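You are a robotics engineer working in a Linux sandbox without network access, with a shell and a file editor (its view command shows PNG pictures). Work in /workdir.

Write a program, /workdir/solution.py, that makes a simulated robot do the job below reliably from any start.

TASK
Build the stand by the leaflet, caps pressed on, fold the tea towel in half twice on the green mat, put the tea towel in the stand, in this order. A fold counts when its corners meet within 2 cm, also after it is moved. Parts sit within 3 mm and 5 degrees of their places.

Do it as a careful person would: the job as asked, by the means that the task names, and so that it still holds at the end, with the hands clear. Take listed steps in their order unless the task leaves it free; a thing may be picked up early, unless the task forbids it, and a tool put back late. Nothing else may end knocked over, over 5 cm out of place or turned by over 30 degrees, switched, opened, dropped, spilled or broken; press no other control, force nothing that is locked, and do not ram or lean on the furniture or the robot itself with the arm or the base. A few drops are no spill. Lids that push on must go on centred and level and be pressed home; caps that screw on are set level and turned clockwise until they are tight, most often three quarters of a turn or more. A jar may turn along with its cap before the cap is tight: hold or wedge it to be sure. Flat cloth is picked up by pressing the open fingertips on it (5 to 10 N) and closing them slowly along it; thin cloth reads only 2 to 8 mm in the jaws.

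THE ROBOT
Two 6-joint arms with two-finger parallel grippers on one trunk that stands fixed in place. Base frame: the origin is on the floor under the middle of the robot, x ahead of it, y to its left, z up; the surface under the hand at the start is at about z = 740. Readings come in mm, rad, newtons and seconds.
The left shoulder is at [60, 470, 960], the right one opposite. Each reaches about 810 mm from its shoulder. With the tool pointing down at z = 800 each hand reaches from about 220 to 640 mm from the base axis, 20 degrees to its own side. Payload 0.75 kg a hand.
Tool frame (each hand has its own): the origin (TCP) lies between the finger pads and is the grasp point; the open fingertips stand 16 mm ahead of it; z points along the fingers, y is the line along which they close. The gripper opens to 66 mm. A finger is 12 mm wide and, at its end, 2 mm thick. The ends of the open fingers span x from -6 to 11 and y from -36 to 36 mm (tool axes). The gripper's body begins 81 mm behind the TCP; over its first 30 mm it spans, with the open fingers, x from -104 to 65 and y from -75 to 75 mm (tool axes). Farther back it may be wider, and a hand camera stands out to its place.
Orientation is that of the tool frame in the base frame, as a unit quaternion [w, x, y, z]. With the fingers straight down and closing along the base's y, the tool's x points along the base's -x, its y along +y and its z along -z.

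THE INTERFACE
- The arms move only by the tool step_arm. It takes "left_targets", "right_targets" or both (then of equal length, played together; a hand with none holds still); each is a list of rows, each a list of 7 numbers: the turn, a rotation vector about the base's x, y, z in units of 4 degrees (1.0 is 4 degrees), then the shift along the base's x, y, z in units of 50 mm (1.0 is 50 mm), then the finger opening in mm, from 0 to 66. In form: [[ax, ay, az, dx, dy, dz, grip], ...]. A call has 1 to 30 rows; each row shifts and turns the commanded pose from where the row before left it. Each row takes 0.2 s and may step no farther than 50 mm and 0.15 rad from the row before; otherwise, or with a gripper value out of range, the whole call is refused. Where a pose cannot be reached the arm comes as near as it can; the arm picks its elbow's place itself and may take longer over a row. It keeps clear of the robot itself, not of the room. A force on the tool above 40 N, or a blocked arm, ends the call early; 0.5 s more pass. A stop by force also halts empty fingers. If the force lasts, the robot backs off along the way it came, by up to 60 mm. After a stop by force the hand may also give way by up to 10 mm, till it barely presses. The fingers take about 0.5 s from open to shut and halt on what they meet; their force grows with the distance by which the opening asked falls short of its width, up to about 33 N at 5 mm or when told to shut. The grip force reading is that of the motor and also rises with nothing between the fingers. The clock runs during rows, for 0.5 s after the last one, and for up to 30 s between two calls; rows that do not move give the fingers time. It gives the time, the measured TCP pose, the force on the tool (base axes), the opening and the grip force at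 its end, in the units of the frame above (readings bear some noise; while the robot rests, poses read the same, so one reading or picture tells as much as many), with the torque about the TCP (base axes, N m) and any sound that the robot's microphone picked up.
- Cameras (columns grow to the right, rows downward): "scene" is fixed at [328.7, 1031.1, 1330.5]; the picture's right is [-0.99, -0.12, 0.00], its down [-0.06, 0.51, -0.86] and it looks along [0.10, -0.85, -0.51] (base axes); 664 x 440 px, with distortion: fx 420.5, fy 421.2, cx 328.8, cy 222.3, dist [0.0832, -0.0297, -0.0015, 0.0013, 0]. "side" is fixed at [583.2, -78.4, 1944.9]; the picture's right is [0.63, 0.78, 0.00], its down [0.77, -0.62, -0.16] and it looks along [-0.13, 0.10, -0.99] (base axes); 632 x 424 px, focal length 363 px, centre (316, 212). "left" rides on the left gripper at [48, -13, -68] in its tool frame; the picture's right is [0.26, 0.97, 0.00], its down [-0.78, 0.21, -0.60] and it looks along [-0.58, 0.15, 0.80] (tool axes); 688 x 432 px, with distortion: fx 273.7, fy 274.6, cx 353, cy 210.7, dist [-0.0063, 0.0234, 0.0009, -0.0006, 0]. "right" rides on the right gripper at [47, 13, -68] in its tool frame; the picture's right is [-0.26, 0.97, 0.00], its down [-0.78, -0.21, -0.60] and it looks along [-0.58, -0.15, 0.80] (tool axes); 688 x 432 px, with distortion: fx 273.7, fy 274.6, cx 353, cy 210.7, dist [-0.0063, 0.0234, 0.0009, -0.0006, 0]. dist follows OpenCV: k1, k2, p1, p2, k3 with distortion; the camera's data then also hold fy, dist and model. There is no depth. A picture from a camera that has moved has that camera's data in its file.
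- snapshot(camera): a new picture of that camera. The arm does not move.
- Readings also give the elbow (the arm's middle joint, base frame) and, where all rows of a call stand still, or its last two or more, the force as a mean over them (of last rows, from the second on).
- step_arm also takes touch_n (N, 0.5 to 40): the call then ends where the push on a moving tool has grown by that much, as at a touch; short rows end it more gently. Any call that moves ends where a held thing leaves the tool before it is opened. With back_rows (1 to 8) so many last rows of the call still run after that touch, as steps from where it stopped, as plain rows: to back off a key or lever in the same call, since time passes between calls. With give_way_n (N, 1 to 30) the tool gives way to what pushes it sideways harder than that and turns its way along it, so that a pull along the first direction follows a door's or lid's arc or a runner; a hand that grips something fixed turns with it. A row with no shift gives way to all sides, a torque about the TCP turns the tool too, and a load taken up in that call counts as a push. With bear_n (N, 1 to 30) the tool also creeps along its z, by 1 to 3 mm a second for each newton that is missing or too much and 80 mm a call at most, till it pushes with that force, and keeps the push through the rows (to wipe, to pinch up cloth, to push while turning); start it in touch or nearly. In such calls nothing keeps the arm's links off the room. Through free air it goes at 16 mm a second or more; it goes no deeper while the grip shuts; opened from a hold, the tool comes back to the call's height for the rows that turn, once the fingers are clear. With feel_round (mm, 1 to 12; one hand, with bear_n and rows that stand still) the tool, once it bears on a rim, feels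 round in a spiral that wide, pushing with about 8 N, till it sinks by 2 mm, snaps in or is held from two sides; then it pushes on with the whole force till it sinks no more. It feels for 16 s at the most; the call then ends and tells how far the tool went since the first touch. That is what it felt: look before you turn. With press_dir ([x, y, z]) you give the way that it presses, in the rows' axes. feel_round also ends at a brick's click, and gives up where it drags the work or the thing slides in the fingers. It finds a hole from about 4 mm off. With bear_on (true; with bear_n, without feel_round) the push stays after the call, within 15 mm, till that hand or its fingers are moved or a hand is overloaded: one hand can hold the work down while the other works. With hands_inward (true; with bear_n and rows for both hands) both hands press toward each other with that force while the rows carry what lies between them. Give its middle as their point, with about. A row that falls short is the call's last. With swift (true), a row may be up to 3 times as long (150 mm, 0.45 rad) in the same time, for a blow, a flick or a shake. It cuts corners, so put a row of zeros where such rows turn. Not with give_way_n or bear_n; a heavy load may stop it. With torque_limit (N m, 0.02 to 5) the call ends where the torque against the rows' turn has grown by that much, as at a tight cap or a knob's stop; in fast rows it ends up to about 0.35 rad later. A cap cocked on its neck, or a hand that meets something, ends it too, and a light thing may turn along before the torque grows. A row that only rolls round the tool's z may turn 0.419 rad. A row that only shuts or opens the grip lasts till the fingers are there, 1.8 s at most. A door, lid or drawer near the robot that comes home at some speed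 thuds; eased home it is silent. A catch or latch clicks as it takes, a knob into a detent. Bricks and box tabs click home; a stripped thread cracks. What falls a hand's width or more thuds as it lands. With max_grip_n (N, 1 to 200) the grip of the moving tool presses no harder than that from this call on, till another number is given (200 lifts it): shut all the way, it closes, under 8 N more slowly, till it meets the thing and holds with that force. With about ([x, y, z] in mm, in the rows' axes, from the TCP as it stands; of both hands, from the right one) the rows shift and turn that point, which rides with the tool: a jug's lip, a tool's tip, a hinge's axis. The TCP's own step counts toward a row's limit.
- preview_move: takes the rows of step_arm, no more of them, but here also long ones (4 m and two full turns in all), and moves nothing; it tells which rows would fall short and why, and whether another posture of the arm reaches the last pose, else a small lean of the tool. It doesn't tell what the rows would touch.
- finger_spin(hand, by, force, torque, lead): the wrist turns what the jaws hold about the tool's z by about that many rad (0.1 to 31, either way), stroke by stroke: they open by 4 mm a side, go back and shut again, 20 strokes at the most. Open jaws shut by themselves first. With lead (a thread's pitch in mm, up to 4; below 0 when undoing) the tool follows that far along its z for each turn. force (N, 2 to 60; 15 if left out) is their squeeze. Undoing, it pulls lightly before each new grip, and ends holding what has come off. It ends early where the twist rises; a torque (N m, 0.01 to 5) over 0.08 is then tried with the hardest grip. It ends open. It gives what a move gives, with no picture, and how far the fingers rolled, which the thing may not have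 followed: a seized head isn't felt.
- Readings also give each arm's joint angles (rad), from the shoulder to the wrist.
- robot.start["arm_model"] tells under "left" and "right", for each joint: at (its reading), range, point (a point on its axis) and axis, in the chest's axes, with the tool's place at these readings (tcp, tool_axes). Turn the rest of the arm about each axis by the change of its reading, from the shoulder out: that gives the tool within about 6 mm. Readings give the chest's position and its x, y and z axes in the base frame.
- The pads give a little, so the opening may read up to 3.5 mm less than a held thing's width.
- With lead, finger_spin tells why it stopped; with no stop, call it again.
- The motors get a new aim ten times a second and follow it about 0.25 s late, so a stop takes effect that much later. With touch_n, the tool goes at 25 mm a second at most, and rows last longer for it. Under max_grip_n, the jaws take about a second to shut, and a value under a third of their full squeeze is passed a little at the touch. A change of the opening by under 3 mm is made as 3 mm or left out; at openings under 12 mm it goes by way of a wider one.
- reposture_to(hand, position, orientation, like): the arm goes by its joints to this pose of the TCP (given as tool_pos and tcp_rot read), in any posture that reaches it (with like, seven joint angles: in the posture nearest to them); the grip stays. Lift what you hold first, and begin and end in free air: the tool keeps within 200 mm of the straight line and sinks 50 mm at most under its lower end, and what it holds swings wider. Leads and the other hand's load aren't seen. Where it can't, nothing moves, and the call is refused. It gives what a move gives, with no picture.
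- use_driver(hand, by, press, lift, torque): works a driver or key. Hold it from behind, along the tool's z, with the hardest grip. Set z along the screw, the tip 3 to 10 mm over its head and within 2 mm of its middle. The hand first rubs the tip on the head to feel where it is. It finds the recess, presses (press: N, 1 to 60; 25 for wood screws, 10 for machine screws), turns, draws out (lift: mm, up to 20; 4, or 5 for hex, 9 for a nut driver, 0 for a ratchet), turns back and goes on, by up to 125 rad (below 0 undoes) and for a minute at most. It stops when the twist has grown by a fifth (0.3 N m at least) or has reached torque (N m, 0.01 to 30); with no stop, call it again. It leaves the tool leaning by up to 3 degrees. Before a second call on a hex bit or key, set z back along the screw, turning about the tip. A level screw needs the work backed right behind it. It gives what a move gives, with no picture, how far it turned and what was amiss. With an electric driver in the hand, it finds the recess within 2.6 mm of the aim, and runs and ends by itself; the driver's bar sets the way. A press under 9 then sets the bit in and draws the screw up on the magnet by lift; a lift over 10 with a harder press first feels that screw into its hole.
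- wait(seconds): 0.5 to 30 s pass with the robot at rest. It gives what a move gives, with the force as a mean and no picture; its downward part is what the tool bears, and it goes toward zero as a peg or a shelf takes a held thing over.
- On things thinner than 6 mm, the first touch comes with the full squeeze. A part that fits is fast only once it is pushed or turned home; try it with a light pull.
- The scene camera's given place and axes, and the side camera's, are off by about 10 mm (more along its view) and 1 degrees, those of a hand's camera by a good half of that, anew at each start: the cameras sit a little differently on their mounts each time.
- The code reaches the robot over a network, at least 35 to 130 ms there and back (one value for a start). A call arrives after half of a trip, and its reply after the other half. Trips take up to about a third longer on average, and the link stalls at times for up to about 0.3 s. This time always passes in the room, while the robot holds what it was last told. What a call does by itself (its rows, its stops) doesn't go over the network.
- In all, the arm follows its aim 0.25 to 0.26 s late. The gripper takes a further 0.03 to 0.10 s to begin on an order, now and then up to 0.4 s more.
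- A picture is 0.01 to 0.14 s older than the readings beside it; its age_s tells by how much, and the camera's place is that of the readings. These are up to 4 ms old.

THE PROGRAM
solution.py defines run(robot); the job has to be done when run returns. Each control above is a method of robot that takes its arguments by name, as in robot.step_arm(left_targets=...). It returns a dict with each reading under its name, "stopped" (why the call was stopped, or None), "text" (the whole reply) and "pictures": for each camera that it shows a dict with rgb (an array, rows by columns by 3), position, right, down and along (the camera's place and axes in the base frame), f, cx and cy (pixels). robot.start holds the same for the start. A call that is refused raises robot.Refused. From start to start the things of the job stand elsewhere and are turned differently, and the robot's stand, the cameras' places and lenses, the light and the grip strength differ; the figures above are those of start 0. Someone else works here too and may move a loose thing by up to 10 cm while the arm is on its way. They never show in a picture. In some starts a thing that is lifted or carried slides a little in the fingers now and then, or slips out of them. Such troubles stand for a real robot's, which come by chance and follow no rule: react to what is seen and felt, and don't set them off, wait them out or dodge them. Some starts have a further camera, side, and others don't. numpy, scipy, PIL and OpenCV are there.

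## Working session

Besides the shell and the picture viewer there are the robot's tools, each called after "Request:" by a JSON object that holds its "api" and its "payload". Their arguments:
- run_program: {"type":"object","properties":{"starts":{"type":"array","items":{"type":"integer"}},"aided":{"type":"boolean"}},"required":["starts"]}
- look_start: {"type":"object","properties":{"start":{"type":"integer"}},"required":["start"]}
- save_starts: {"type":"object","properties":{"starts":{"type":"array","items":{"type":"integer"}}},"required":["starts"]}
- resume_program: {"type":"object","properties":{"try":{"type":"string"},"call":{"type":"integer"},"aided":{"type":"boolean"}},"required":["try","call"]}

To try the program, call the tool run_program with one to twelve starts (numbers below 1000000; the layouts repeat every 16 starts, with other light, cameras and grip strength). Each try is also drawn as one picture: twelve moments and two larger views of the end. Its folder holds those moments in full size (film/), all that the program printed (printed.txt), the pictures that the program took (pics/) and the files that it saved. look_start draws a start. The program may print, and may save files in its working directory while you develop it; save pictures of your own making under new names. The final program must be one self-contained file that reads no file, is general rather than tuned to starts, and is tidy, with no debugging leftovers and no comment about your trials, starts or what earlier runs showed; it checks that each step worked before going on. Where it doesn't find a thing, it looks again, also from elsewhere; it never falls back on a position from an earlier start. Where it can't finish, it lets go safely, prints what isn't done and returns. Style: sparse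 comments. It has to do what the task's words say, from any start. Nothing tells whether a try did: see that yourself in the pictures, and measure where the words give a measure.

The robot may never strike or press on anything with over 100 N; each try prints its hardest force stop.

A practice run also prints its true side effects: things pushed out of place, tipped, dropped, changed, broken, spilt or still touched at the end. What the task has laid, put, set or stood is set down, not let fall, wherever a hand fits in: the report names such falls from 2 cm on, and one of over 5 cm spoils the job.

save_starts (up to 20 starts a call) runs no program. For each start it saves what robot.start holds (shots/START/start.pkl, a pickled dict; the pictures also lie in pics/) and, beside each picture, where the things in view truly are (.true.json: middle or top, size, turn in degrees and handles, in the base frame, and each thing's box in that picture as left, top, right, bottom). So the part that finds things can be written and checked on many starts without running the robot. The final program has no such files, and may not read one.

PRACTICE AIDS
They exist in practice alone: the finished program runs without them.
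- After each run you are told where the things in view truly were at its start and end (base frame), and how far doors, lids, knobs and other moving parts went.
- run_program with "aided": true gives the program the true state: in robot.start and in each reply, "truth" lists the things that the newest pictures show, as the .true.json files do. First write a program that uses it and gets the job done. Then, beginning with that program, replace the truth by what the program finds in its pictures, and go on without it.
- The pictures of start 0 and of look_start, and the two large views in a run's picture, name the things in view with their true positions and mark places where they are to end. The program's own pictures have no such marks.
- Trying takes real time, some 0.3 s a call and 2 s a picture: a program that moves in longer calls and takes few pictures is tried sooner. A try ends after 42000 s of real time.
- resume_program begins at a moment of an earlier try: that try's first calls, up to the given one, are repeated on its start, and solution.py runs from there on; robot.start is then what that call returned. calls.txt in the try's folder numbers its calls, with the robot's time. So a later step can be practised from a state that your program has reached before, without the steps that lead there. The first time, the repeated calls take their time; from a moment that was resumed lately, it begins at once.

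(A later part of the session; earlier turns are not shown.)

```bash
cd /workdir && grep -E "TROUBLE|TRIAL|SOUND|TAKE r|PECK|SEAT|SLID|BUILT|STAND|STOP" runs/078_start28/log.txt | cut -c1-170 | sed 's/  */ /g' | head -70
```

```text
TAKE right long slat 16.8 [-1.21 2.12 19.81] [-0. 0.]
TRIAL (0, 0, 0)
SLID
TAKE right long slat 16.8 [-2.21 3.11 20. ] [-0. 0.]
TRIAL (2, 0, 0)
PECK long slat 0 [-8.16 -9.96] [ 1.82 -0.65 6.52 1.83 0.12 5.83] [1.32 1.36 1.62 1.21] [0.3 1.5 1.5]
STAND [ 465.99 -465.52 751.05] 8.91 0.7891909 moved [-0.52 0.5 0.56] [-0.03 0.04 -0.04]
TRIAL (-2, 0, 0)
PECK long slat 1 [ -2.12 -15.06] [-2.78 -0.25 4.55 -2.79 -0.29 4.65] [-2.43 0.71 -1.29 0.11] [0. 0.1 1.4]
STAND [ 462.93 -466.85 750.82] 9.6 0.6810931 moved [-3.24 -0.84 -0.25] [-0.03 0.01 0.69]
TRIAL (0, 2, 0)
PECK long slat 2 [ -7.57 -12.72] [0.4 1.71 4.7 0.38 1.54 5.72] [0.31 1.72 0.81 1.25] [ 0.9 -0.1 1.2]
TAKE right long slat 16.8 [-0.85 1.65 19.3 ] [-0. 0.]
TRIAL (0, -2, 0)
PECK long slat 3 [ 2.49 -19.12] [-0.57 -1.91 5.9 -0.59 -2.47 6.67] [-1.08 -3.77 1.04 -1.61] [-0.6 0.1 4.4]
TAKE right long slat 16.8 [-1.39 3.2 18.95] [-0. 0.]
STAND [ 461.99 -466.36 750.59] 10.19 0.68696755 moved [-0.84 0.64 -0.22] [-0.03 0.02 0.58]
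TRIAL (0, 0, 0.8)
PECK long slat 4 [ -6.38 -14.88] [-0. 2.04 6.8 0.01 -0.81 6.98] [-0.51 2.57 0.24 -0.02] [0.6 0.3 1.5]
STAND [ 460.08 -466.35 750.61] 10.48 0.78407 moved [-1.87 0.35 0.02] [-0.04 0.03 0.3 ]
TRIAL (0, 0, -0.8)
PECK long slat 5 [3.24 1.56] [ 0.02 -1.76 6.84 0.08 2.34 5.77] [ 1.69 -1.54 2.02 2.65] [ 1.9 0.9 12.5]
STAND [ 460.13 -466.69 750.58] 10.61 0.6813738 moved [-0.02 -0.35 -0.04] [-0.03 0.02 0.13]
TRIAL (0, 0, 0)
PECK long slat 6 [ 0.76 -19.13] [0.6 1.07 6.03 0.6 0.27 6.18] [0.74 0.74 2.64 1.63] [0.9 0.2 2.7]
TAKE right long slat 16.8 [ 0.22 1.76 19.6 ] [-0. 0.]
TRIAL (3.5, 0, 0)
SLID
TAKE right long slat 16.8 [-0.2 -0.43 18.47] [-0. 0.]
TRIAL (-3.5, 0, 0)
PECK long slat 7 [ -3.25 -15.15] [-3.78 -0.37 5.39 -3.79 -0.23 6.04] [-2.83 0.78 -1.8 0.91] [0.5 1.7 1.3]
STAND [ 457.5 -466.38 750.02] 11.13 0.7699673 moved [-2.52 0.8 -0.56] [-0.04 0.02 0.53]
TRIAL (1.5, 1.5, 0)
SLID
TROUBLE 624 a long slat does not go on its dowels | add
TAKE right long slat 16.8 [-0.03 1.58 20.45] [-0. 0.]
TRIAL (-1.5, -1.5, 0)
PECK long slat 0 [ 4.19 -19.15] [-1.79 -1.85 5.72 -1.76 -1.31 4.59] [-1.86 -3.43 0.5 -1.13] [-1.8 -0.4 6.3]
TROUBLE 692 a long slat is not where it was | add take_to_mount measure
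TROUBLE 730 a long slat is not where it was | add take_to_mount measure
TROUBLE 768 a long slat is not where it was | add take_to_mount measure
```

```bash
cd /workdir/dev && cat > t47.py <<'E'
from lib import *
import re,sol
ims=[];lab=[]
for r in sys.argv[1:]:
    S=shots(r); L=open(rundir(r)+'/log.txt').read().split('\n'); bar=None; c=0
    for i,l in enumerate(L):
        if l.startswith('TAKE right'): bar=LONG if 'long' in l else SHORT if 'short' in l else None
        m=re.match(r'\s+shot (\d+) right (ref)',l)
        if not m or bar is None: continue
        c+=1
        if c not in (1,3): continue
        s=[s for s in S if s.n==int(m[1])][0]
        t=np.array(L[i+1].split('[')[1].split(']')[0].split(),float); held=frame(t,rz(rad(float(L[i+1].split(']')[1].split()[0])))@rx(np.pi))
        k=2; im=cv2.resize(s.rgb,None,fx=k,fy=k,interpolation=cv2.INTER_CUBIC)
        cs,_=cv2.findContours(cv2.resize(s.clear,None,fx=k,fy=k),cv2.RETR_LIST,1); cv2.drawContours(im,cs,-1,(0,0,255),1)
        P=bar.shape.edges(apply(inverse(s.tool@held),s.camera[:3,3]))[0]
        dots(im,(s.project(apply(s.tool@held,P))+.5)*k-.5,(255,255,0),0.8)
        draw_fit(im,bar.shape,s.tool@held,s); ims.append(im[:,540:900]); lab.append(r[-2:]+' '+m[1])
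grid(ims,cols=4,labels=lab)
E
python3 t47.py 076_start28 076_start22
```

```text
(no output)
```

View /workdir/view/a.png

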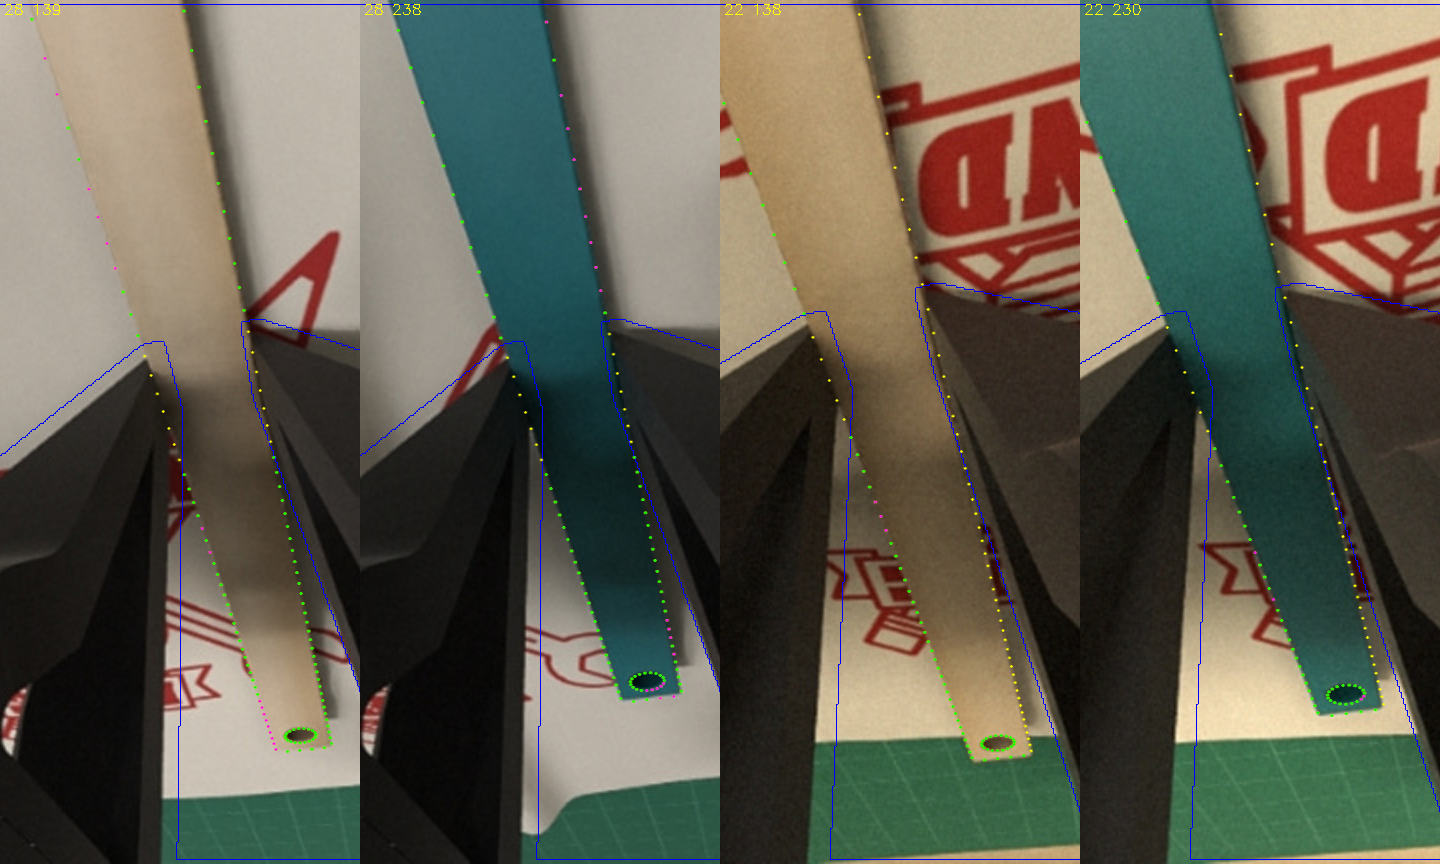

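```bash
cd /workdir/dev && cat > t48.py <<'E'
from lib import *
import re
r='076_start28'; S=shots(r); E=records(r,'stand'); ims=[];lab=[]
def crop(s,P,name,k=5,h=22):
    uv=s.project(P); c=uv.mean(0).round().astype(int)
    if not (0<c[0]<688 and 0<c[1]<432): return
    im=cv2.resize(cv2.getRectSubPix(s.rgb,(2*h+1,2*h+1),(float(c[0]),float(c[1]))),None,fx=k,fy=k,interpolation=cv2.INTER_CUBIC)
    if im.mean()<50: return
    dots(im,(uv-c+h+.5)*k-.5,(0,0,255),1.2); ims.append(im); lab.append(name)
for _,n,pose,k in [E[0],E[6]]:
    for s in [s for s in S if s.tag=='stand' and s.n<=n][-2:]:
        for x,y,f,t,rr in stand_shape().rods: crop(s,apply(pose,ring(x,y,t-1,rr,np.arange(12)*np.pi/6)[0]),f'{s.n} {x:.0f},{y:.0f}')
held=frame([-4.66,-0.35,18.84],rz(rad(-0.1))@rx(np.pi))
for s in S:
    if s.n in (380,382,384,393,401): crop(s,apply(s.tool@pivoted(held,pivot_in_hand(s,LONG,held)),ring(-130,0,11,HOLE,np.arange(12)*np.pi/6)[0]),f'{s.n} hole')
grid(ims,cols=6,labels=lab)
E
python3 t48.py >/dev/null
```

```text
(no output)
```

View /workdir/view/a.png

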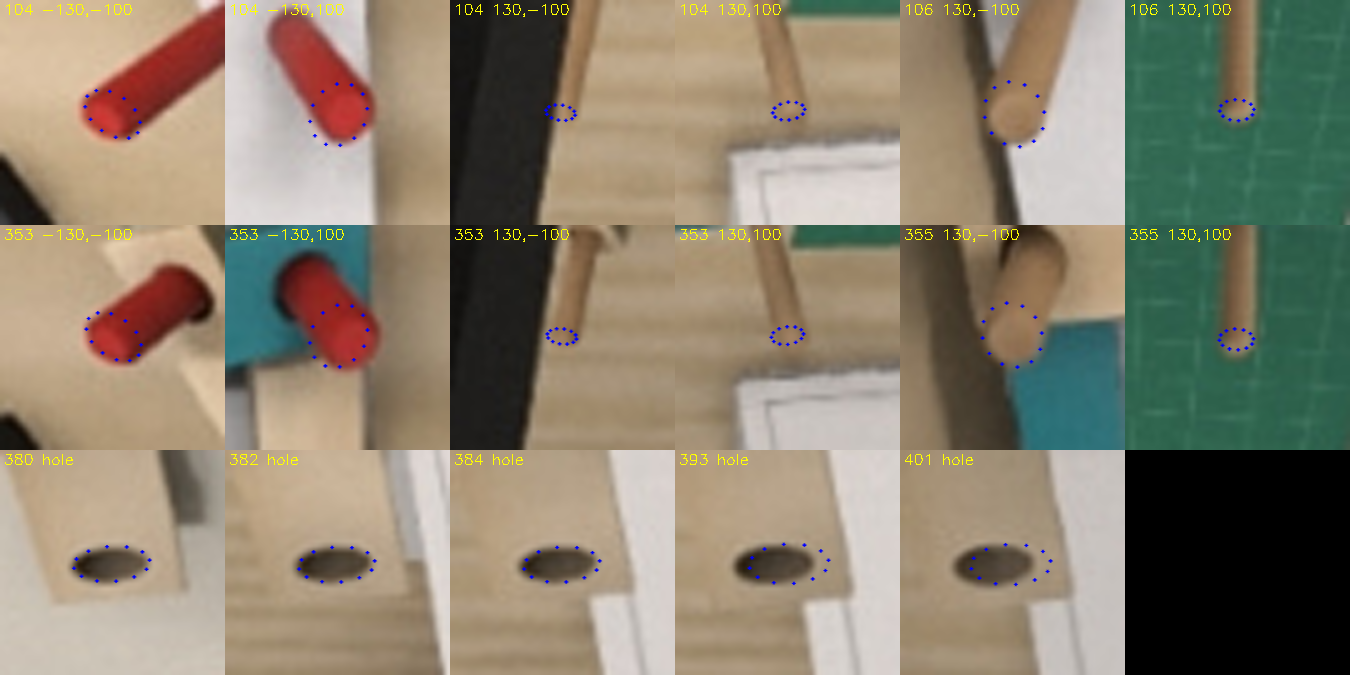

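```bash
cd /workdir && grep -A1 "lifted" runs/078_start28/log.txt | grep -v "^--" | paste - - | cut -c1-130; cd dev; python3 - <<'E'
from lib import *
import re
N=[int(m[1])-1 for m in re.finditer(r'shot (\d+) right lifted',open('/workdir/runs/078_start28/log.txt').read())]
for e in records('078_start28','step'):
    if e[1] in N: print(e[1],*e[2][0][3:5])
E
```

```text
   shot 425 right lifted t 697.5 [ 447.72 -365.4   858.33]	      pivot -1.44 0.33
   shot 445 right lifted t 733.5 [ 443.   -365.95  857.74]	      pivot -2.68 0.34
   shot 459 right lifted t 760.1 [ 441.98 -366.01  857.05]	      pivot -4.64 0.34
   shot 488 right lifted t 808.3 [ 441.41 -369.92  858.2 ]	      pivot -6.24 0.33
   shot 522 right lifted t 866.3 [ 440.39 -366.77  857.21]	      pivot -2.68 0.35
   shot 538 right lifted t 894.8 [ 437.05 -367.39  856.38]	      pivot -4.36 0.3
   shot 555 right lifted t 926.1 [ 439.27 -366.65  857.78]	      pivot -10.0 0.48
   shot 608 right lifted t 1011.9 [ 433.88 -367.93  857.52]	      pivot -3.12 0.32
   shot 679 right lifted t 1133.6 [ 431.82 -370.01  854.35]	      pivot -7.12 0.24
424 [-1.   0.7 -3.3] [-0.04 -0.04 -0.01]
444 [-0.3  0.6 -1.8] [-0.01 -0.07 -0.04]
458 [-0.5  0.4 -3. ] [ 0.   -0.02 -0.01]
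487 [-0.9  0.9 -2.9] [-0.01 -0.09 -0.02]
521 [ 0.1  0.2 -3. ] [ 0.01 -0.09 -0.03]
537 [-0.8 -1.  -3.5] [ 0.01 -0.07  0.  ]
554 [-0.8 -0.5 -3.9] [-0.04 -0.04  0.01]
607 [-0.4  0.8 -3.9] [ 0.   -0.02 -0.02]
678 [ 0.2 -1.  -6.7] [ 0.08 -0.07  0.1 ]
```

```bash
cd /workdir && python3 - <<'E'
exec(open('dev/ed.py').read())
between('src/g_build.py','PECKS = ','\n\ndef spine','PECKS = np.array([[0, 0, 0], [0, 0, 0], [0, 2, 0], [0, -2, 0], [-2, 0, 0], [2, 0, 0]])\n')
between('src/g_build.py','    def wiggle(self','    def measure_cap(self','''    def wiggle(self, arm, held, depth, bias):
        """Sinks by depth while the ends of the held bar wander, so that each hole passes over its dowel."""
        start, rows = arm.goal, []
        for k in range(1, 41):
            wrist = frame(-HAND * UP, spin(held[:3, 1] * rad(0.65) * np.sin(np.pi * k / 10))) @ frame(HAND * UP)
            swing = held @ frame(axes=rz(rad(1.3) * np.sin(np.pi * k / 4))) @ inverse(held)
            rows.append(arm.reading_for(raised(start, -depth * k / 40) @ wrist @ swing) + bias)
        arm.goal = raised(start, -depth)
        return self.send({arm: rows})

    def mount(self, bar, spot, held, zero):
        """Threads the held bar on its dowels, the taller one first, and lowers it; False if it is still in the hand."""
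        arm, ends = self.right, bar.holes * [1, 1, 0]
        tool = self.stand @ spot @ inverse(held)
        if bar is not BOARD and tool[:3, 0] @ toward(handy(arm, tool[:3, 3], heading_of(tool))) > 0:
            spot = spot @ HALF_TURN
        tops = np.where(apply(spot, ends)[:, 0] > 0, WOOD_TOP, RED_TOP)

        def pivot(tag):
            return pivot_in_hand(self.shoot(arm, tag), bar, held) - zero

        def heights(angle):
            return apply(inverse(self.stand) @ arm.pose @ pivoted(held, angle), ends)[:, 2]

        self.check_stand(bar, held)
        place = self.stand @ shifted(spot, PECKS[self.misses % len(PECKS)])
        aim = raised(place, tops.max() - spot[2, 3]) @ inverse(held)
        self.travel(arm, raised(aim, 20), height=aim[2, 3] + 20)
        bias, angle = self.home_in(arm, raised(aim, 6), within=0.55), pivot('hover')
        seat = raised(arm.goal, (place @ inverse(held) - arm.goal)[2, 3])
        at = (apply(inverse(self.stand) @ arm.pose @ held, ends) - apply(spot, ends))[:, :2].ravel()  #dev
        if abs(angle) > rad(0.8 if bar is BOARD else 0.5):
            say('SLID')  #dev
            self.move(arm, raised(aim, 30))
            return False
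        for top in np.unique(tops)[::-1]:
            stopped = self.wiggle(arm, held, heights(angle)[tops == top].max() - top + 6, bias)
            if not stopped and heights(angle).min() > top - 4.5 and bar is not LONG:
                self.press(arm, [6, 10], aim[2, 3] - 4)
            angle = pivot('engaged')
            say('PECK', bar.name, self.misses, heights(angle) - tops, float(deg(angle)), at, (apply(inverse(self.stand) @ arm.pose @ held, ends) - apply(spot, ends))[:, :2].ravel(), arm.force)  #dev
            if stopped or heights(angle)[tops == top].max() > top - 2:
                self.misses += 1
                self.move(arm, raised(arm.goal, aim[2, 3] + 35 - arm.goal[2, 3]), speed=60)
                if arm.force[2] > -5.5 or abs(pivot('lifted')) < rad(6):
                    return False
                self.move(arm, raised(aim, -6), speed=60)
                break
        else:
            self.sink(arm, [raised(seat, -2)], bias, 3.0)
            if heights(angle).mean() > spot[2, 3] + 2:
                self.press(arm, [6, 10], seat[2, 3] + 1)
        say('SEAT', heights(0) - spot[2, 3], arm.force, (inverse(self.stand @ spot) @ arm.pose @ held)[:3, 3])  #dev
        seated = heights(0).mean() < spot[2, 3] + 4
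        self.let_go(arm)
        if not seated:
            raise Trouble(f'a {bar.name} sticks on its dowels')
        return True

    def add(self, count):
        """Puts on the part that the leaflet has after so many others."""
        bar, spot = LEAFLET[count]
        if len(self.built) == count:
            self.misses = 0
            guess = self.board if bar is BOARD else self.pass_slat(bar)
            for _ in range(10):
                held, zero = self.take_to_mount(bar, guess)
                if self.mount(bar, spot, held, zero):
                    break
                if bar is BOARD:
                    self.put(self.right, held, self.right.taken @ held, CARRY['right'])
                else:
                    guess = self.lay_on_swap(self.right, held)
                self.measure_stand()
            else:
                raise Trouble(f'a {bar.name} does not go on its dowels')
            self.built.append((bar, spot))
        share = share_of(bar.colour, spine(bar, self.stand @ spot), self.measure_stand())
        say('BUILT', len(self.built), float(share), 'call', self.calls)  #dev
        if share < 0.3:
            self.built.pop()
            raise Trouble(f'a {bar.name} is not in its place')

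''')
between('src/g_build.py','    def stand_stays(self','    def measure(self','''    def check_stand(self, bar, held):
        """One more look at the stand, with the hand turned as it is for a long slat."""
        shot = self.look(self.right, apply(self.stand, [-100, 60, 0]), bearing(self.stand[:, 0]) - 0.2, 230, 12, 16, 'check')
        shot = shot.without(bar.shape.corners, shot.tool @ held)
        pose, support = fit(self.stand_shape(), self.stand, [shot], np.array([1, 1, 0.1, 0.05, 0.05, 0.3]))
        say('   check', support, (inverse(self.stand) @ pose)[:3, 3])  #dev
        if support < 0.5 or norm((pose - self.stand)[:2, 3]) > 2:
            self.measure_stand(bar, held)
        elif bar is LONG:
            self.stand = pose

''')
between('src/e_find.py','def find_stand','def solid_red','''def find_stand(shots, mat, level, low, high):
    """The rough pose of the stand, built up to level, and whether its red dowels are where that puts them."""
    chart = Chart(low, high, 3.0)
    colours = chart.colours(shots, BASE + level / 2)
    merits = 1.0 * np.isin(colours, (PALE, TEAL)) - np.isin(colours, (WOOD, GREEN, RED))
    merits = np.where(on_mat(chart, mat, 25), -1, merits)
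    pose = raised(best_rectangle(chart, merits, 143, 91 if level else 113, 20, 2.0)[0], BASE)
    shape = stand_shape([[[-139, -109, 0], [139, 109, level]]] if level else ())
    pose = search(shape, pose, shots, np.array([10, 14, 0, 0, 0, 3]), 20000)
    pose, _ = fit(shape, pose, shots, np.array([3, 3, 2, 0.2, 0.2, 1]))
    shafts = [[-DOWEL_X, y, z] for y in (-DOWEL_Y, DOWEL_Y) for z in np.arange(level + 3, RED_TOP, 3)]
    pose = max((pose, pose @ HALF_TURN), key=lambda option: share_of(RED, apply(option, shafts), shots))
    return pose, share_of(RED, apply(pose, shafts), shots)


''')
sub('src/e_find.py',('''class ClothView:''','''def on_mat(chart, mat, inset):
    return (np.abs(apply(inverse(mat), np.stack([chart.x, chart.y, 0 * chart.x], -1))[..., :2]) < MAT - inset).all(-1)


class ClothView:'''),
('''        local = apply(inverse(self.mat), np.stack([chart.x, chart.y, 0 * chart.x], -1))
        on_mat = (np.abs(local[..., :2]) < MAT - 6).all(-1)
''',''),("| on_mat & np.isin","| on_mat(chart, self.mat, 6) & np.isin"))
sub('src/g_build.py',("        self.stand, reds = find_stand(shots, *RIGHT_SIDE)\n        if reds < 0.3:\n            raise Trouble('the base of the stand was not found')\n",
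"        pose, reds = find_stand(shots, self.mat, SLAT_HEIGHT * (len(self.built) // 2), *RIGHT_SIDE)\n        if reds < 0.3:\n            raise Trouble('the base of the stand was not found')\n        self.stand = pose\n"))
E
cd dev; cat > t49.py <<'E'
from lib import *
import time
for r in sys.argv[1:]:
    S=shots(r); E=records(r,'stand'); mat=find_mat([s for s in S if s.tag=='cal'])
    Q=[s for s in S if s.tag=='survey' and s.arm.name=='right' and s.tool[1,3]<-300]; done=[]
    for a,b in zip(Q[::2],Q[1::2]):
        e=min(E,key=lambda e:abs(e[1]-b.n)) if E else (0,0,np.eye(4),0)
        if e[3] in done: continue
        done.append(e[3]); t=time.time(); p,reds=find_stand([a,b],mat,11*(e[3]//2),*RIGHT_SIDE)
        print(r,b.n,e[3],xyy(inverse(e[2])@p),round(reds,2),round(time.time()-t,1))
E
python3 t49.py 076_start28 076_start25 076_start22 076_start27
```

```text
076_start28 44 0 [-0.87  0.14  0.56  0.08] 1.0 0.6
076_start28 302 4 [-1.    0.68  1.24 -0.08] 1.0 0.5
076_start28 688 5 [-0.7   0.44 -0.11  0.59] 1.0 0.5
076_start25 44 0 [-1.19 -0.43 -0.41  0.25] 1.0 0.5
076_start25 352 4 [-1.39  0.36 -0.72  0.26] 1.0 0.5
076_start25 448 5 [-74.87 -96.7   -1.88  51.43] 0.0 0.5
076_start22 44 0 [-0.14 -0.5   0.19 -0.03] 1.0 0.4
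076_start22 289 4 [-0.09 -0.32 -0.57 -0.  ] 1.0 0.4
076_start22 587 9 [ 1.22 -0.37 -0.69  0.46] 1.0 0.5
076_start27 44 0 [ 438.56 -312.66  750.83   -1.96] 1.0 0.5
```

```bash
cd /workdir && python3 - <<'E'
exec(open('dev/ed.py').read())
sub('src/h_towel.py',("home = frame([min(towel[0, 3], max(390, self.mat[0, 3] - 78)), self.lane(), CLOTH])","home = frame([self.mat[0, 3] - 42, self.lane(), CLOTH])"),
('''            spots = {arm: np.array([-65.0, arm.side * 140, 0]) for arm in self.arms}
            pulls = {arm: (apply(towel, spot), apply(home, spot)) for arm, spot in spots.items()}
            if attempt == 2 or max(norm(b - a) for a, b in pulls.values()) < 20:
                return towel
            self.drag(pulls, 0, 5)
''','''            spots = {arm: np.array([np.clip((home - towel)[0, 3], -60, 30), arm.side * 130, 0]) for arm in self.arms}
            if attempt == 2 or max(norm(apply(home, spot) - apply(towel, spot)) for spot in spots.values()) < 20:
                return towel
            self.slide(towel, home, spots)
'''))
sub('src/g_build.py',('''        self.slats = [slat for slat in find_slats(shots, *region)
                      if not any(lies_along(*slat[:2], self.stand @ spot, 12) for _, spot in self.built)]
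        self.caps = [spot for spot in find_caps(shots, *region) if norm(apply(self.stand, CAP_SEATS)[:, :2] - spot[:2], axis=1).min() > 35]
''','''        fitted = [apply(spot, points) for bar, spot in self.built for points in bar.shape.corners]
        shots = [shot.without(fitted + [seat + points for seat in CAP_SEATS for points in CAP], self.stand) for shot in shots]
        self.slats, self.caps = find_slats(shots, *region), find_caps(shots, *region)
'''))
E
cat > dev/e36.py <<'E'
def run(robot):
    try:
        job = Job(robot)
        job.work(job.steps()[:-2])
    except Exception:
        say(traceback.format_exc())
E
python3 dev/build.py dev/devtools.py dev/e36.py
```

```text
(no output)
```

Request:
{"api": "run_program", "payload": {"starts": [28,25,22,27], "aided": true}}

```text
start 28: the program ran to its end; ended at 1585 s after 962 calls; force stops 0; side effects: none; picture: runs/079_start28/film.png
truly, at the start (base frame, mm): stand middle [481.0, -457.0, 779.0], turned -79.0 degrees; long slat middle [315.0, 302.0, 745.0], turned 96.0 degrees; long slat middle [391.0, 348.0, 754.0], turned -82.0 degrees; long slat middle [434.0, 354.0, 754.0], turned -82.0 degrees; long slat middle [476.0, 360.0, 754.0], turned -82.0 degrees; short slat middle [513.0, 406.0, 754.0], turned -82.0 degrees; short slat middle [555.0, 412.0, 754.0], turned -82.0 degrees; short slat middle [597.0, 418.0, 754.0], turned -82.0 degrees; short slat middle [680.0, 393.0, 751.0], turned -69.0 degrees; price board middle [481.0, -457.0, 778.0], turned -79.0 degrees; dowel cap middle [575.0, 238.0, 758.0], turned -51.0 degrees; dowel cap middle [651.0, 239.0, 758.0], turned 46.0 degrees; tea towel middle [481.0, -37.0, 741.0], its own corners [[408.0, 201.0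, 757.0], [288.0, -178.0, 741.0], [550.0, -270.0, 741.0], [668.0, 111.0, 741.0]], 100% lying open; green mat top [485.0, -70.0, 740.0], turned -90.0 degrees; stand top [481.0, -457.0, 752.0], turned -79.0 degrees; slat board middle [497.0, 363.0, 744.0], turned -82.0 degrees
truly, at the end (base frame, mm): stand middle [476.0, -458.0, 779.0], turned -80.0 degrees; long slat middle [493.0, -557.0, 757.0], turned -170.0 degrees; long slat middle [460.0, -359.0, 757.0], turned 10.0 degrees; long slat middle [493.0, -556.0, 779.0], turned 9.0 degrees; long slat middle [460.0, -359.0, 779.0], turned 9.0 degrees; short slat middle [604.0, -436.0, 768.0], turned 100.0 degrees; short slat middle [348.0, -479.0, 768.0], turned 100.0 degrees; short slat middle [604.0, -436.0, 790.0], turned 100.0 degrees; short slat middle [348.0, -479.0, 790.0], turned 100.0 degrees; price board middle [604.0, -436.0, 822.0], turned -80.0 degrees; dowel cap middle [-115.0, -167.0, 58.0], turned 30.0 degrees; dowel cap middle [364.0, -578.0, 806.0], turned -57.0 degrees; tea towel middle [441.0, -35.0, 741.0], its own corners [[301.0, 168.0, 741.0], [296.0, -221.0, 741.0], [570.0, -240.0, 741.0], [576.0, 160.0, 741.0]], 100% lying open; green mat top [485.0, -70.0, 740.0], turned -90.0 degrees; stand top [476.0, -458.0, 752.0], turned -80.0 degrees; slat board middle [497.0, 363.0, 744.0], turned -82.0 degrees
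Stopped at cap 2: no cap was found. Not done: cap 2, the first fold.

start 25: the program ran to its end; ended at 1486 s after 889 calls; force stops 0; side effects: none; picture: runs/079_start25/film.png
truly, at the start (base frame, mm): stand middle [501.0, -383.0, 779.0], turned -77.0 degrees; long slat middle [338.0, 394.0, 754.0], turned -93.0 degrees; long slat middle [381.0, 392.0, 754.0], turned -93.0 degrees; long slat middle [423.0, 390.0, 754.0], turned -93.0 degrees; long slat middle [466.0, 388.0, 754.0], turned -93.0 degrees; short slat middle [511.0, 426.0, 754.0], turned -93.0 degrees; short slat middle [754.0, 363.0, 745.0], turned 103.0 degrees; short slat middle [596.0, 421.0, 754.0], turned -93.0 degrees; short slat middle [639.0, 419.0, 754.0], turned -93.0 degrees; price board middle [501.0, -383.0, 778.0], turned -77.0 degrees; dowel cap middle [548.0, 357.0, 758.0], turned 177.0 degrees; dowel cap middle [642.0, 241.0, 758.0], turned -170.0 degrees; tea towel middle [525.0, -4.0, 741.0], its own corners [[364.0, 190.0, 741.0], [401.0, -208.0, 741.0], [677.0, -194.0, 741.0], [640.0, 206.0, 741.0]], 100% lying open; green mat top [485.0, -20.0, 740.0], turned -90.0 degrees; stand top [501.0, -383.0, 752.0], turned -77.0 degrees; slat board middle [488.0, 387.0, 744.0], turned -93.0 degrees
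truly, at the end (base frame, mm): stand middle [497.0, -385.0, 779.0], turned -77.0 degrees; long slat middle [519.0, -482.0, 757.0], turned 13.0 degrees; long slat middle [475.0, -287.0, 757.0], turned 13.0 degrees; long slat middle [519.0, -482.0, 779.0], turned 13.0 degrees; long slat middle [475.0, -287.0, 779.0], turned 13.0 degrees; short slat middle [623.0, -356.0, 768.0], turned 103.0 degrees; short slat middle [370.0, -413.0, 790.0], turned -77.0 degrees; short slat middle [370.0, -413.0, 768.0], turned 103.0 degrees; short slat middle [623.0, -355.0, 790.0], turned 103.0 degrees; price board middle [540.0, -575.0, 766.0], turned -167.0 degrees; dowel cap middle [548.0, 357.0, 758.0], turned 177.0 degrees; dowel cap middle [642.0, 241.0, 758.0], turned -170.0 degrees; tea towel middle [446.0, 4.0, 741.0], its own corners [[294.0, 197.0, 741.0], [320.0, -197.0, 741.0], [590.0, -184.0, 741.0], [569.0, 208.0, 741.0]], 100% lying open; green mat top [485.0, -20.0, 740.0], turned -90.0 degrees; stand top [497.0, -385.0, 752.0], turned -77.0 degrees; slat board middle [488.0, 387.0, 744.0], turned -93.0 degrees
Stopped at part 9 of the stand: a price board does not lie in the hand as it should. Not done: part 9 of the stand, cap 1, cap 2, the first fold.

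start 22: the program ran to its end; ended at 1331 s after 787 calls; force stops 0; side effects: none; picture: runs/079_start22/film.png
truly, at the start (base frame, mm): stand middle [431.0, -323.0, 779.0], turned -76.0 degrees; long slat middle [296.0, 456.0, 754.0], turned -89.0 degrees; long slat middle [339.0, 457.0, 754.0], turned -89.0 degrees; long slat middle [382.0, 378.0, 754.0], turned 90.0 degrees; long slat middle [424.0, 458.0, 754.0], turned -89.0 degrees; short slat middle [467.0, 499.0, 754.0], turned -89.0 degrees; short slat middle [513.0, 545.0, 754.0], turned 90.0 degrees; short slat middle [552.0, 500.0, 754.0], turned -89.0 degrees; short slat middle [674.0, 524.0, 745.0], turned 80.0 degrees; price board middle [431.0, -323.0, 778.0], turned -76.0 degrees; dowel cap middle [503.0, 283.0, 751.0], turned 13.0 degrees; dowel cap middle [606.0, 349.0, 758.0], turned -93.0 degrees; tea towel middle [361.0, 25.0, 740.0], its own corners [[247.0, 251.0, 741.0], [213.0, -147.0, 708.0], [467.0, -194.0, 741.0], [520.0, 204.0, 741.0]], 100% lying open; green mat top [435.0, 30.0, 740.0], turned -90.0 degrees; stand top [431.0, -323.0, 752.0], turned -76.0 degrees; slat board middle [446.0, 459.0, 744.0], turned -89.0 degrees
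truly, at the end (base frame, mm): stand middle [426.0, -325.0, 779.0], turned -76.0 degrees; long slat middle [451.0, -421.0, 757.0], turned 14.0 degrees; long slat middle [402.0, -227.0, 757.0], turned 14.0 degrees; long slat middle [450.0, -421.0, 779.0], turned -166.0 degrees; long slat middle [402.0, -228.0, 779.0], turned 14.0 degrees; short slat middle [552.0, -292.0, 768.0], turned 104.0 degrees; short slat middle [300.0, -357.0, 768.0], turned -76.0 degrees; short slat middle [552.0, -293.0, 790.0], turned 104.0 degrees; short slat middle [300.0, -356.0, 790.0], turned 104.0 degrees; price board middle [553.0, -294.0, 822.0], turned -76.0 degrees; dowel cap middle [324.0, -454.0, 806.0], turned 88.0 degrees; dowel cap middle [275.0, -260.0, 806.0], turned -139.0 degrees; tea towel middle [309.0, -11.0, 735.0], its own corners [[258.0, 226.0, 741.0], [242.0, -153.0, 650.0], [414.0, -171.0, 741.0], [485.0, 76.0, 741.0]], 69% lying open; green mat top [435.0, 30.0, 740.0], turned -90.0 degrees; stand top [426.0, -325.0, 752.0], turned -76.0 degrees; slat board middle [446.0, 459.0, 744.0], turned -89.0 degrees
Stopped at the first fold: the towel does not lie open. Not done: the first fold.

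start 27: the program ran to its end; ended at 1232 s after 761 calls; force stops 0; side effects: none; picture: runs/079_start27/film.png
truly, at the start (base frame, mm): stand middle [446.0, -311.0, 779.0], turned -92.0 degrees; long slat middle [307.0, 431.0, 754.0], turned -80.0 degrees; long slat middle [349.0, 439.0, 754.0], turned -80.0 degrees; long slat middle [391.0, 447.0, 754.0], turned -80.0 degrees; long slat middle [433.0, 454.0, 754.0], turned -80.0 degrees; short slat middle [468.0, 502.0, 754.0], turned -80.0 degrees; short slat middle [510.0, 509.0, 754.0], turned -80.0 degrees; short slat middle [552.0, 517.0, 754.0], turned -80.0 degrees; short slat middle [639.0, 469.0, 751.0], turned -72.0 degrees; price board middle [446.0, -311.0, 778.0], turned -92.0 degrees; dowel cap middle [578.0, 361.0, 758.0], turned 63.0 degrees; dowel cap middle [614.0, 301.0, 749.0], turned -111.0 degrees; tea towel middle [456.0, 2.0, 741.0], its own corners [[274.0, 176.0, 741.0], [357.0, -210.0, 762.0], [628.0, -169.0, 741.0], [547.0, 223.0, 741.0]], 100% lying open; green mat top [435.0, 30.0, 740.0], turned -90.0 degrees; stand top [446.0, -311.0, 752.0], turned -92.0 degrees; slat board middle [455.0, 458.0, 744.0], turned -80.0 degrees
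truly, at the end (base frame, mm): stand middle [444.0, -313.0, 779.0], turned -92.0 degrees; long slat middle [442.0, -412.0, 757.0], turned -2.0 degrees; long slat middle [348.0, -32.0, 750.0], turned 4.0 degrees; long slat middle [448.0, -214.0, 757.0], turned -2.0 degrees; long slat middle [442.0, -413.0, 779.0], turned -2.0 degrees; short slat middle [574.0, -316.0, 768.0], turned 88.0 degrees; short slat middle [314.0, -309.0, 768.0], turned 88.0 degrees; short slat middle [552.0, 517.0, 754.0], turned -80.0 degrees; short slat middle [639.0, 469.0, 750.0], turned -72.0 degrees; price board middle [439.0, -504.0, 766.0], turned 178.0 degrees; dowel cap middle [578.0, 361.0, 758.0], turned 63.0 degrees; dowel cap middle [614.0, 301.0, 749.0], turned -111.0 degrees; tea towel middle [394.0, 21.0, 741.0], its own corners [[237.0, 206.0, 741.0], [270.0, -163.0, 741.0], [543.0, -156.0, 741.0], [509.0, 225.0, 741.0]], 97% lying open; green mat top [435.0, 30.0, 740.0], turned -90.0 degrees; stand top [444.0, -313.0, 752.0], turned -92.0 degrees; slat board middle [455.0, 458.0, 744.0], turned -80.0 degrees
Stopped at part 6 of the stand: no long slat was found. Not done: part 6 of the stand, part 7 of the stand, part 8 of the stand, part 9 of the stand, cap 1, cap 2, the first fold.
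```

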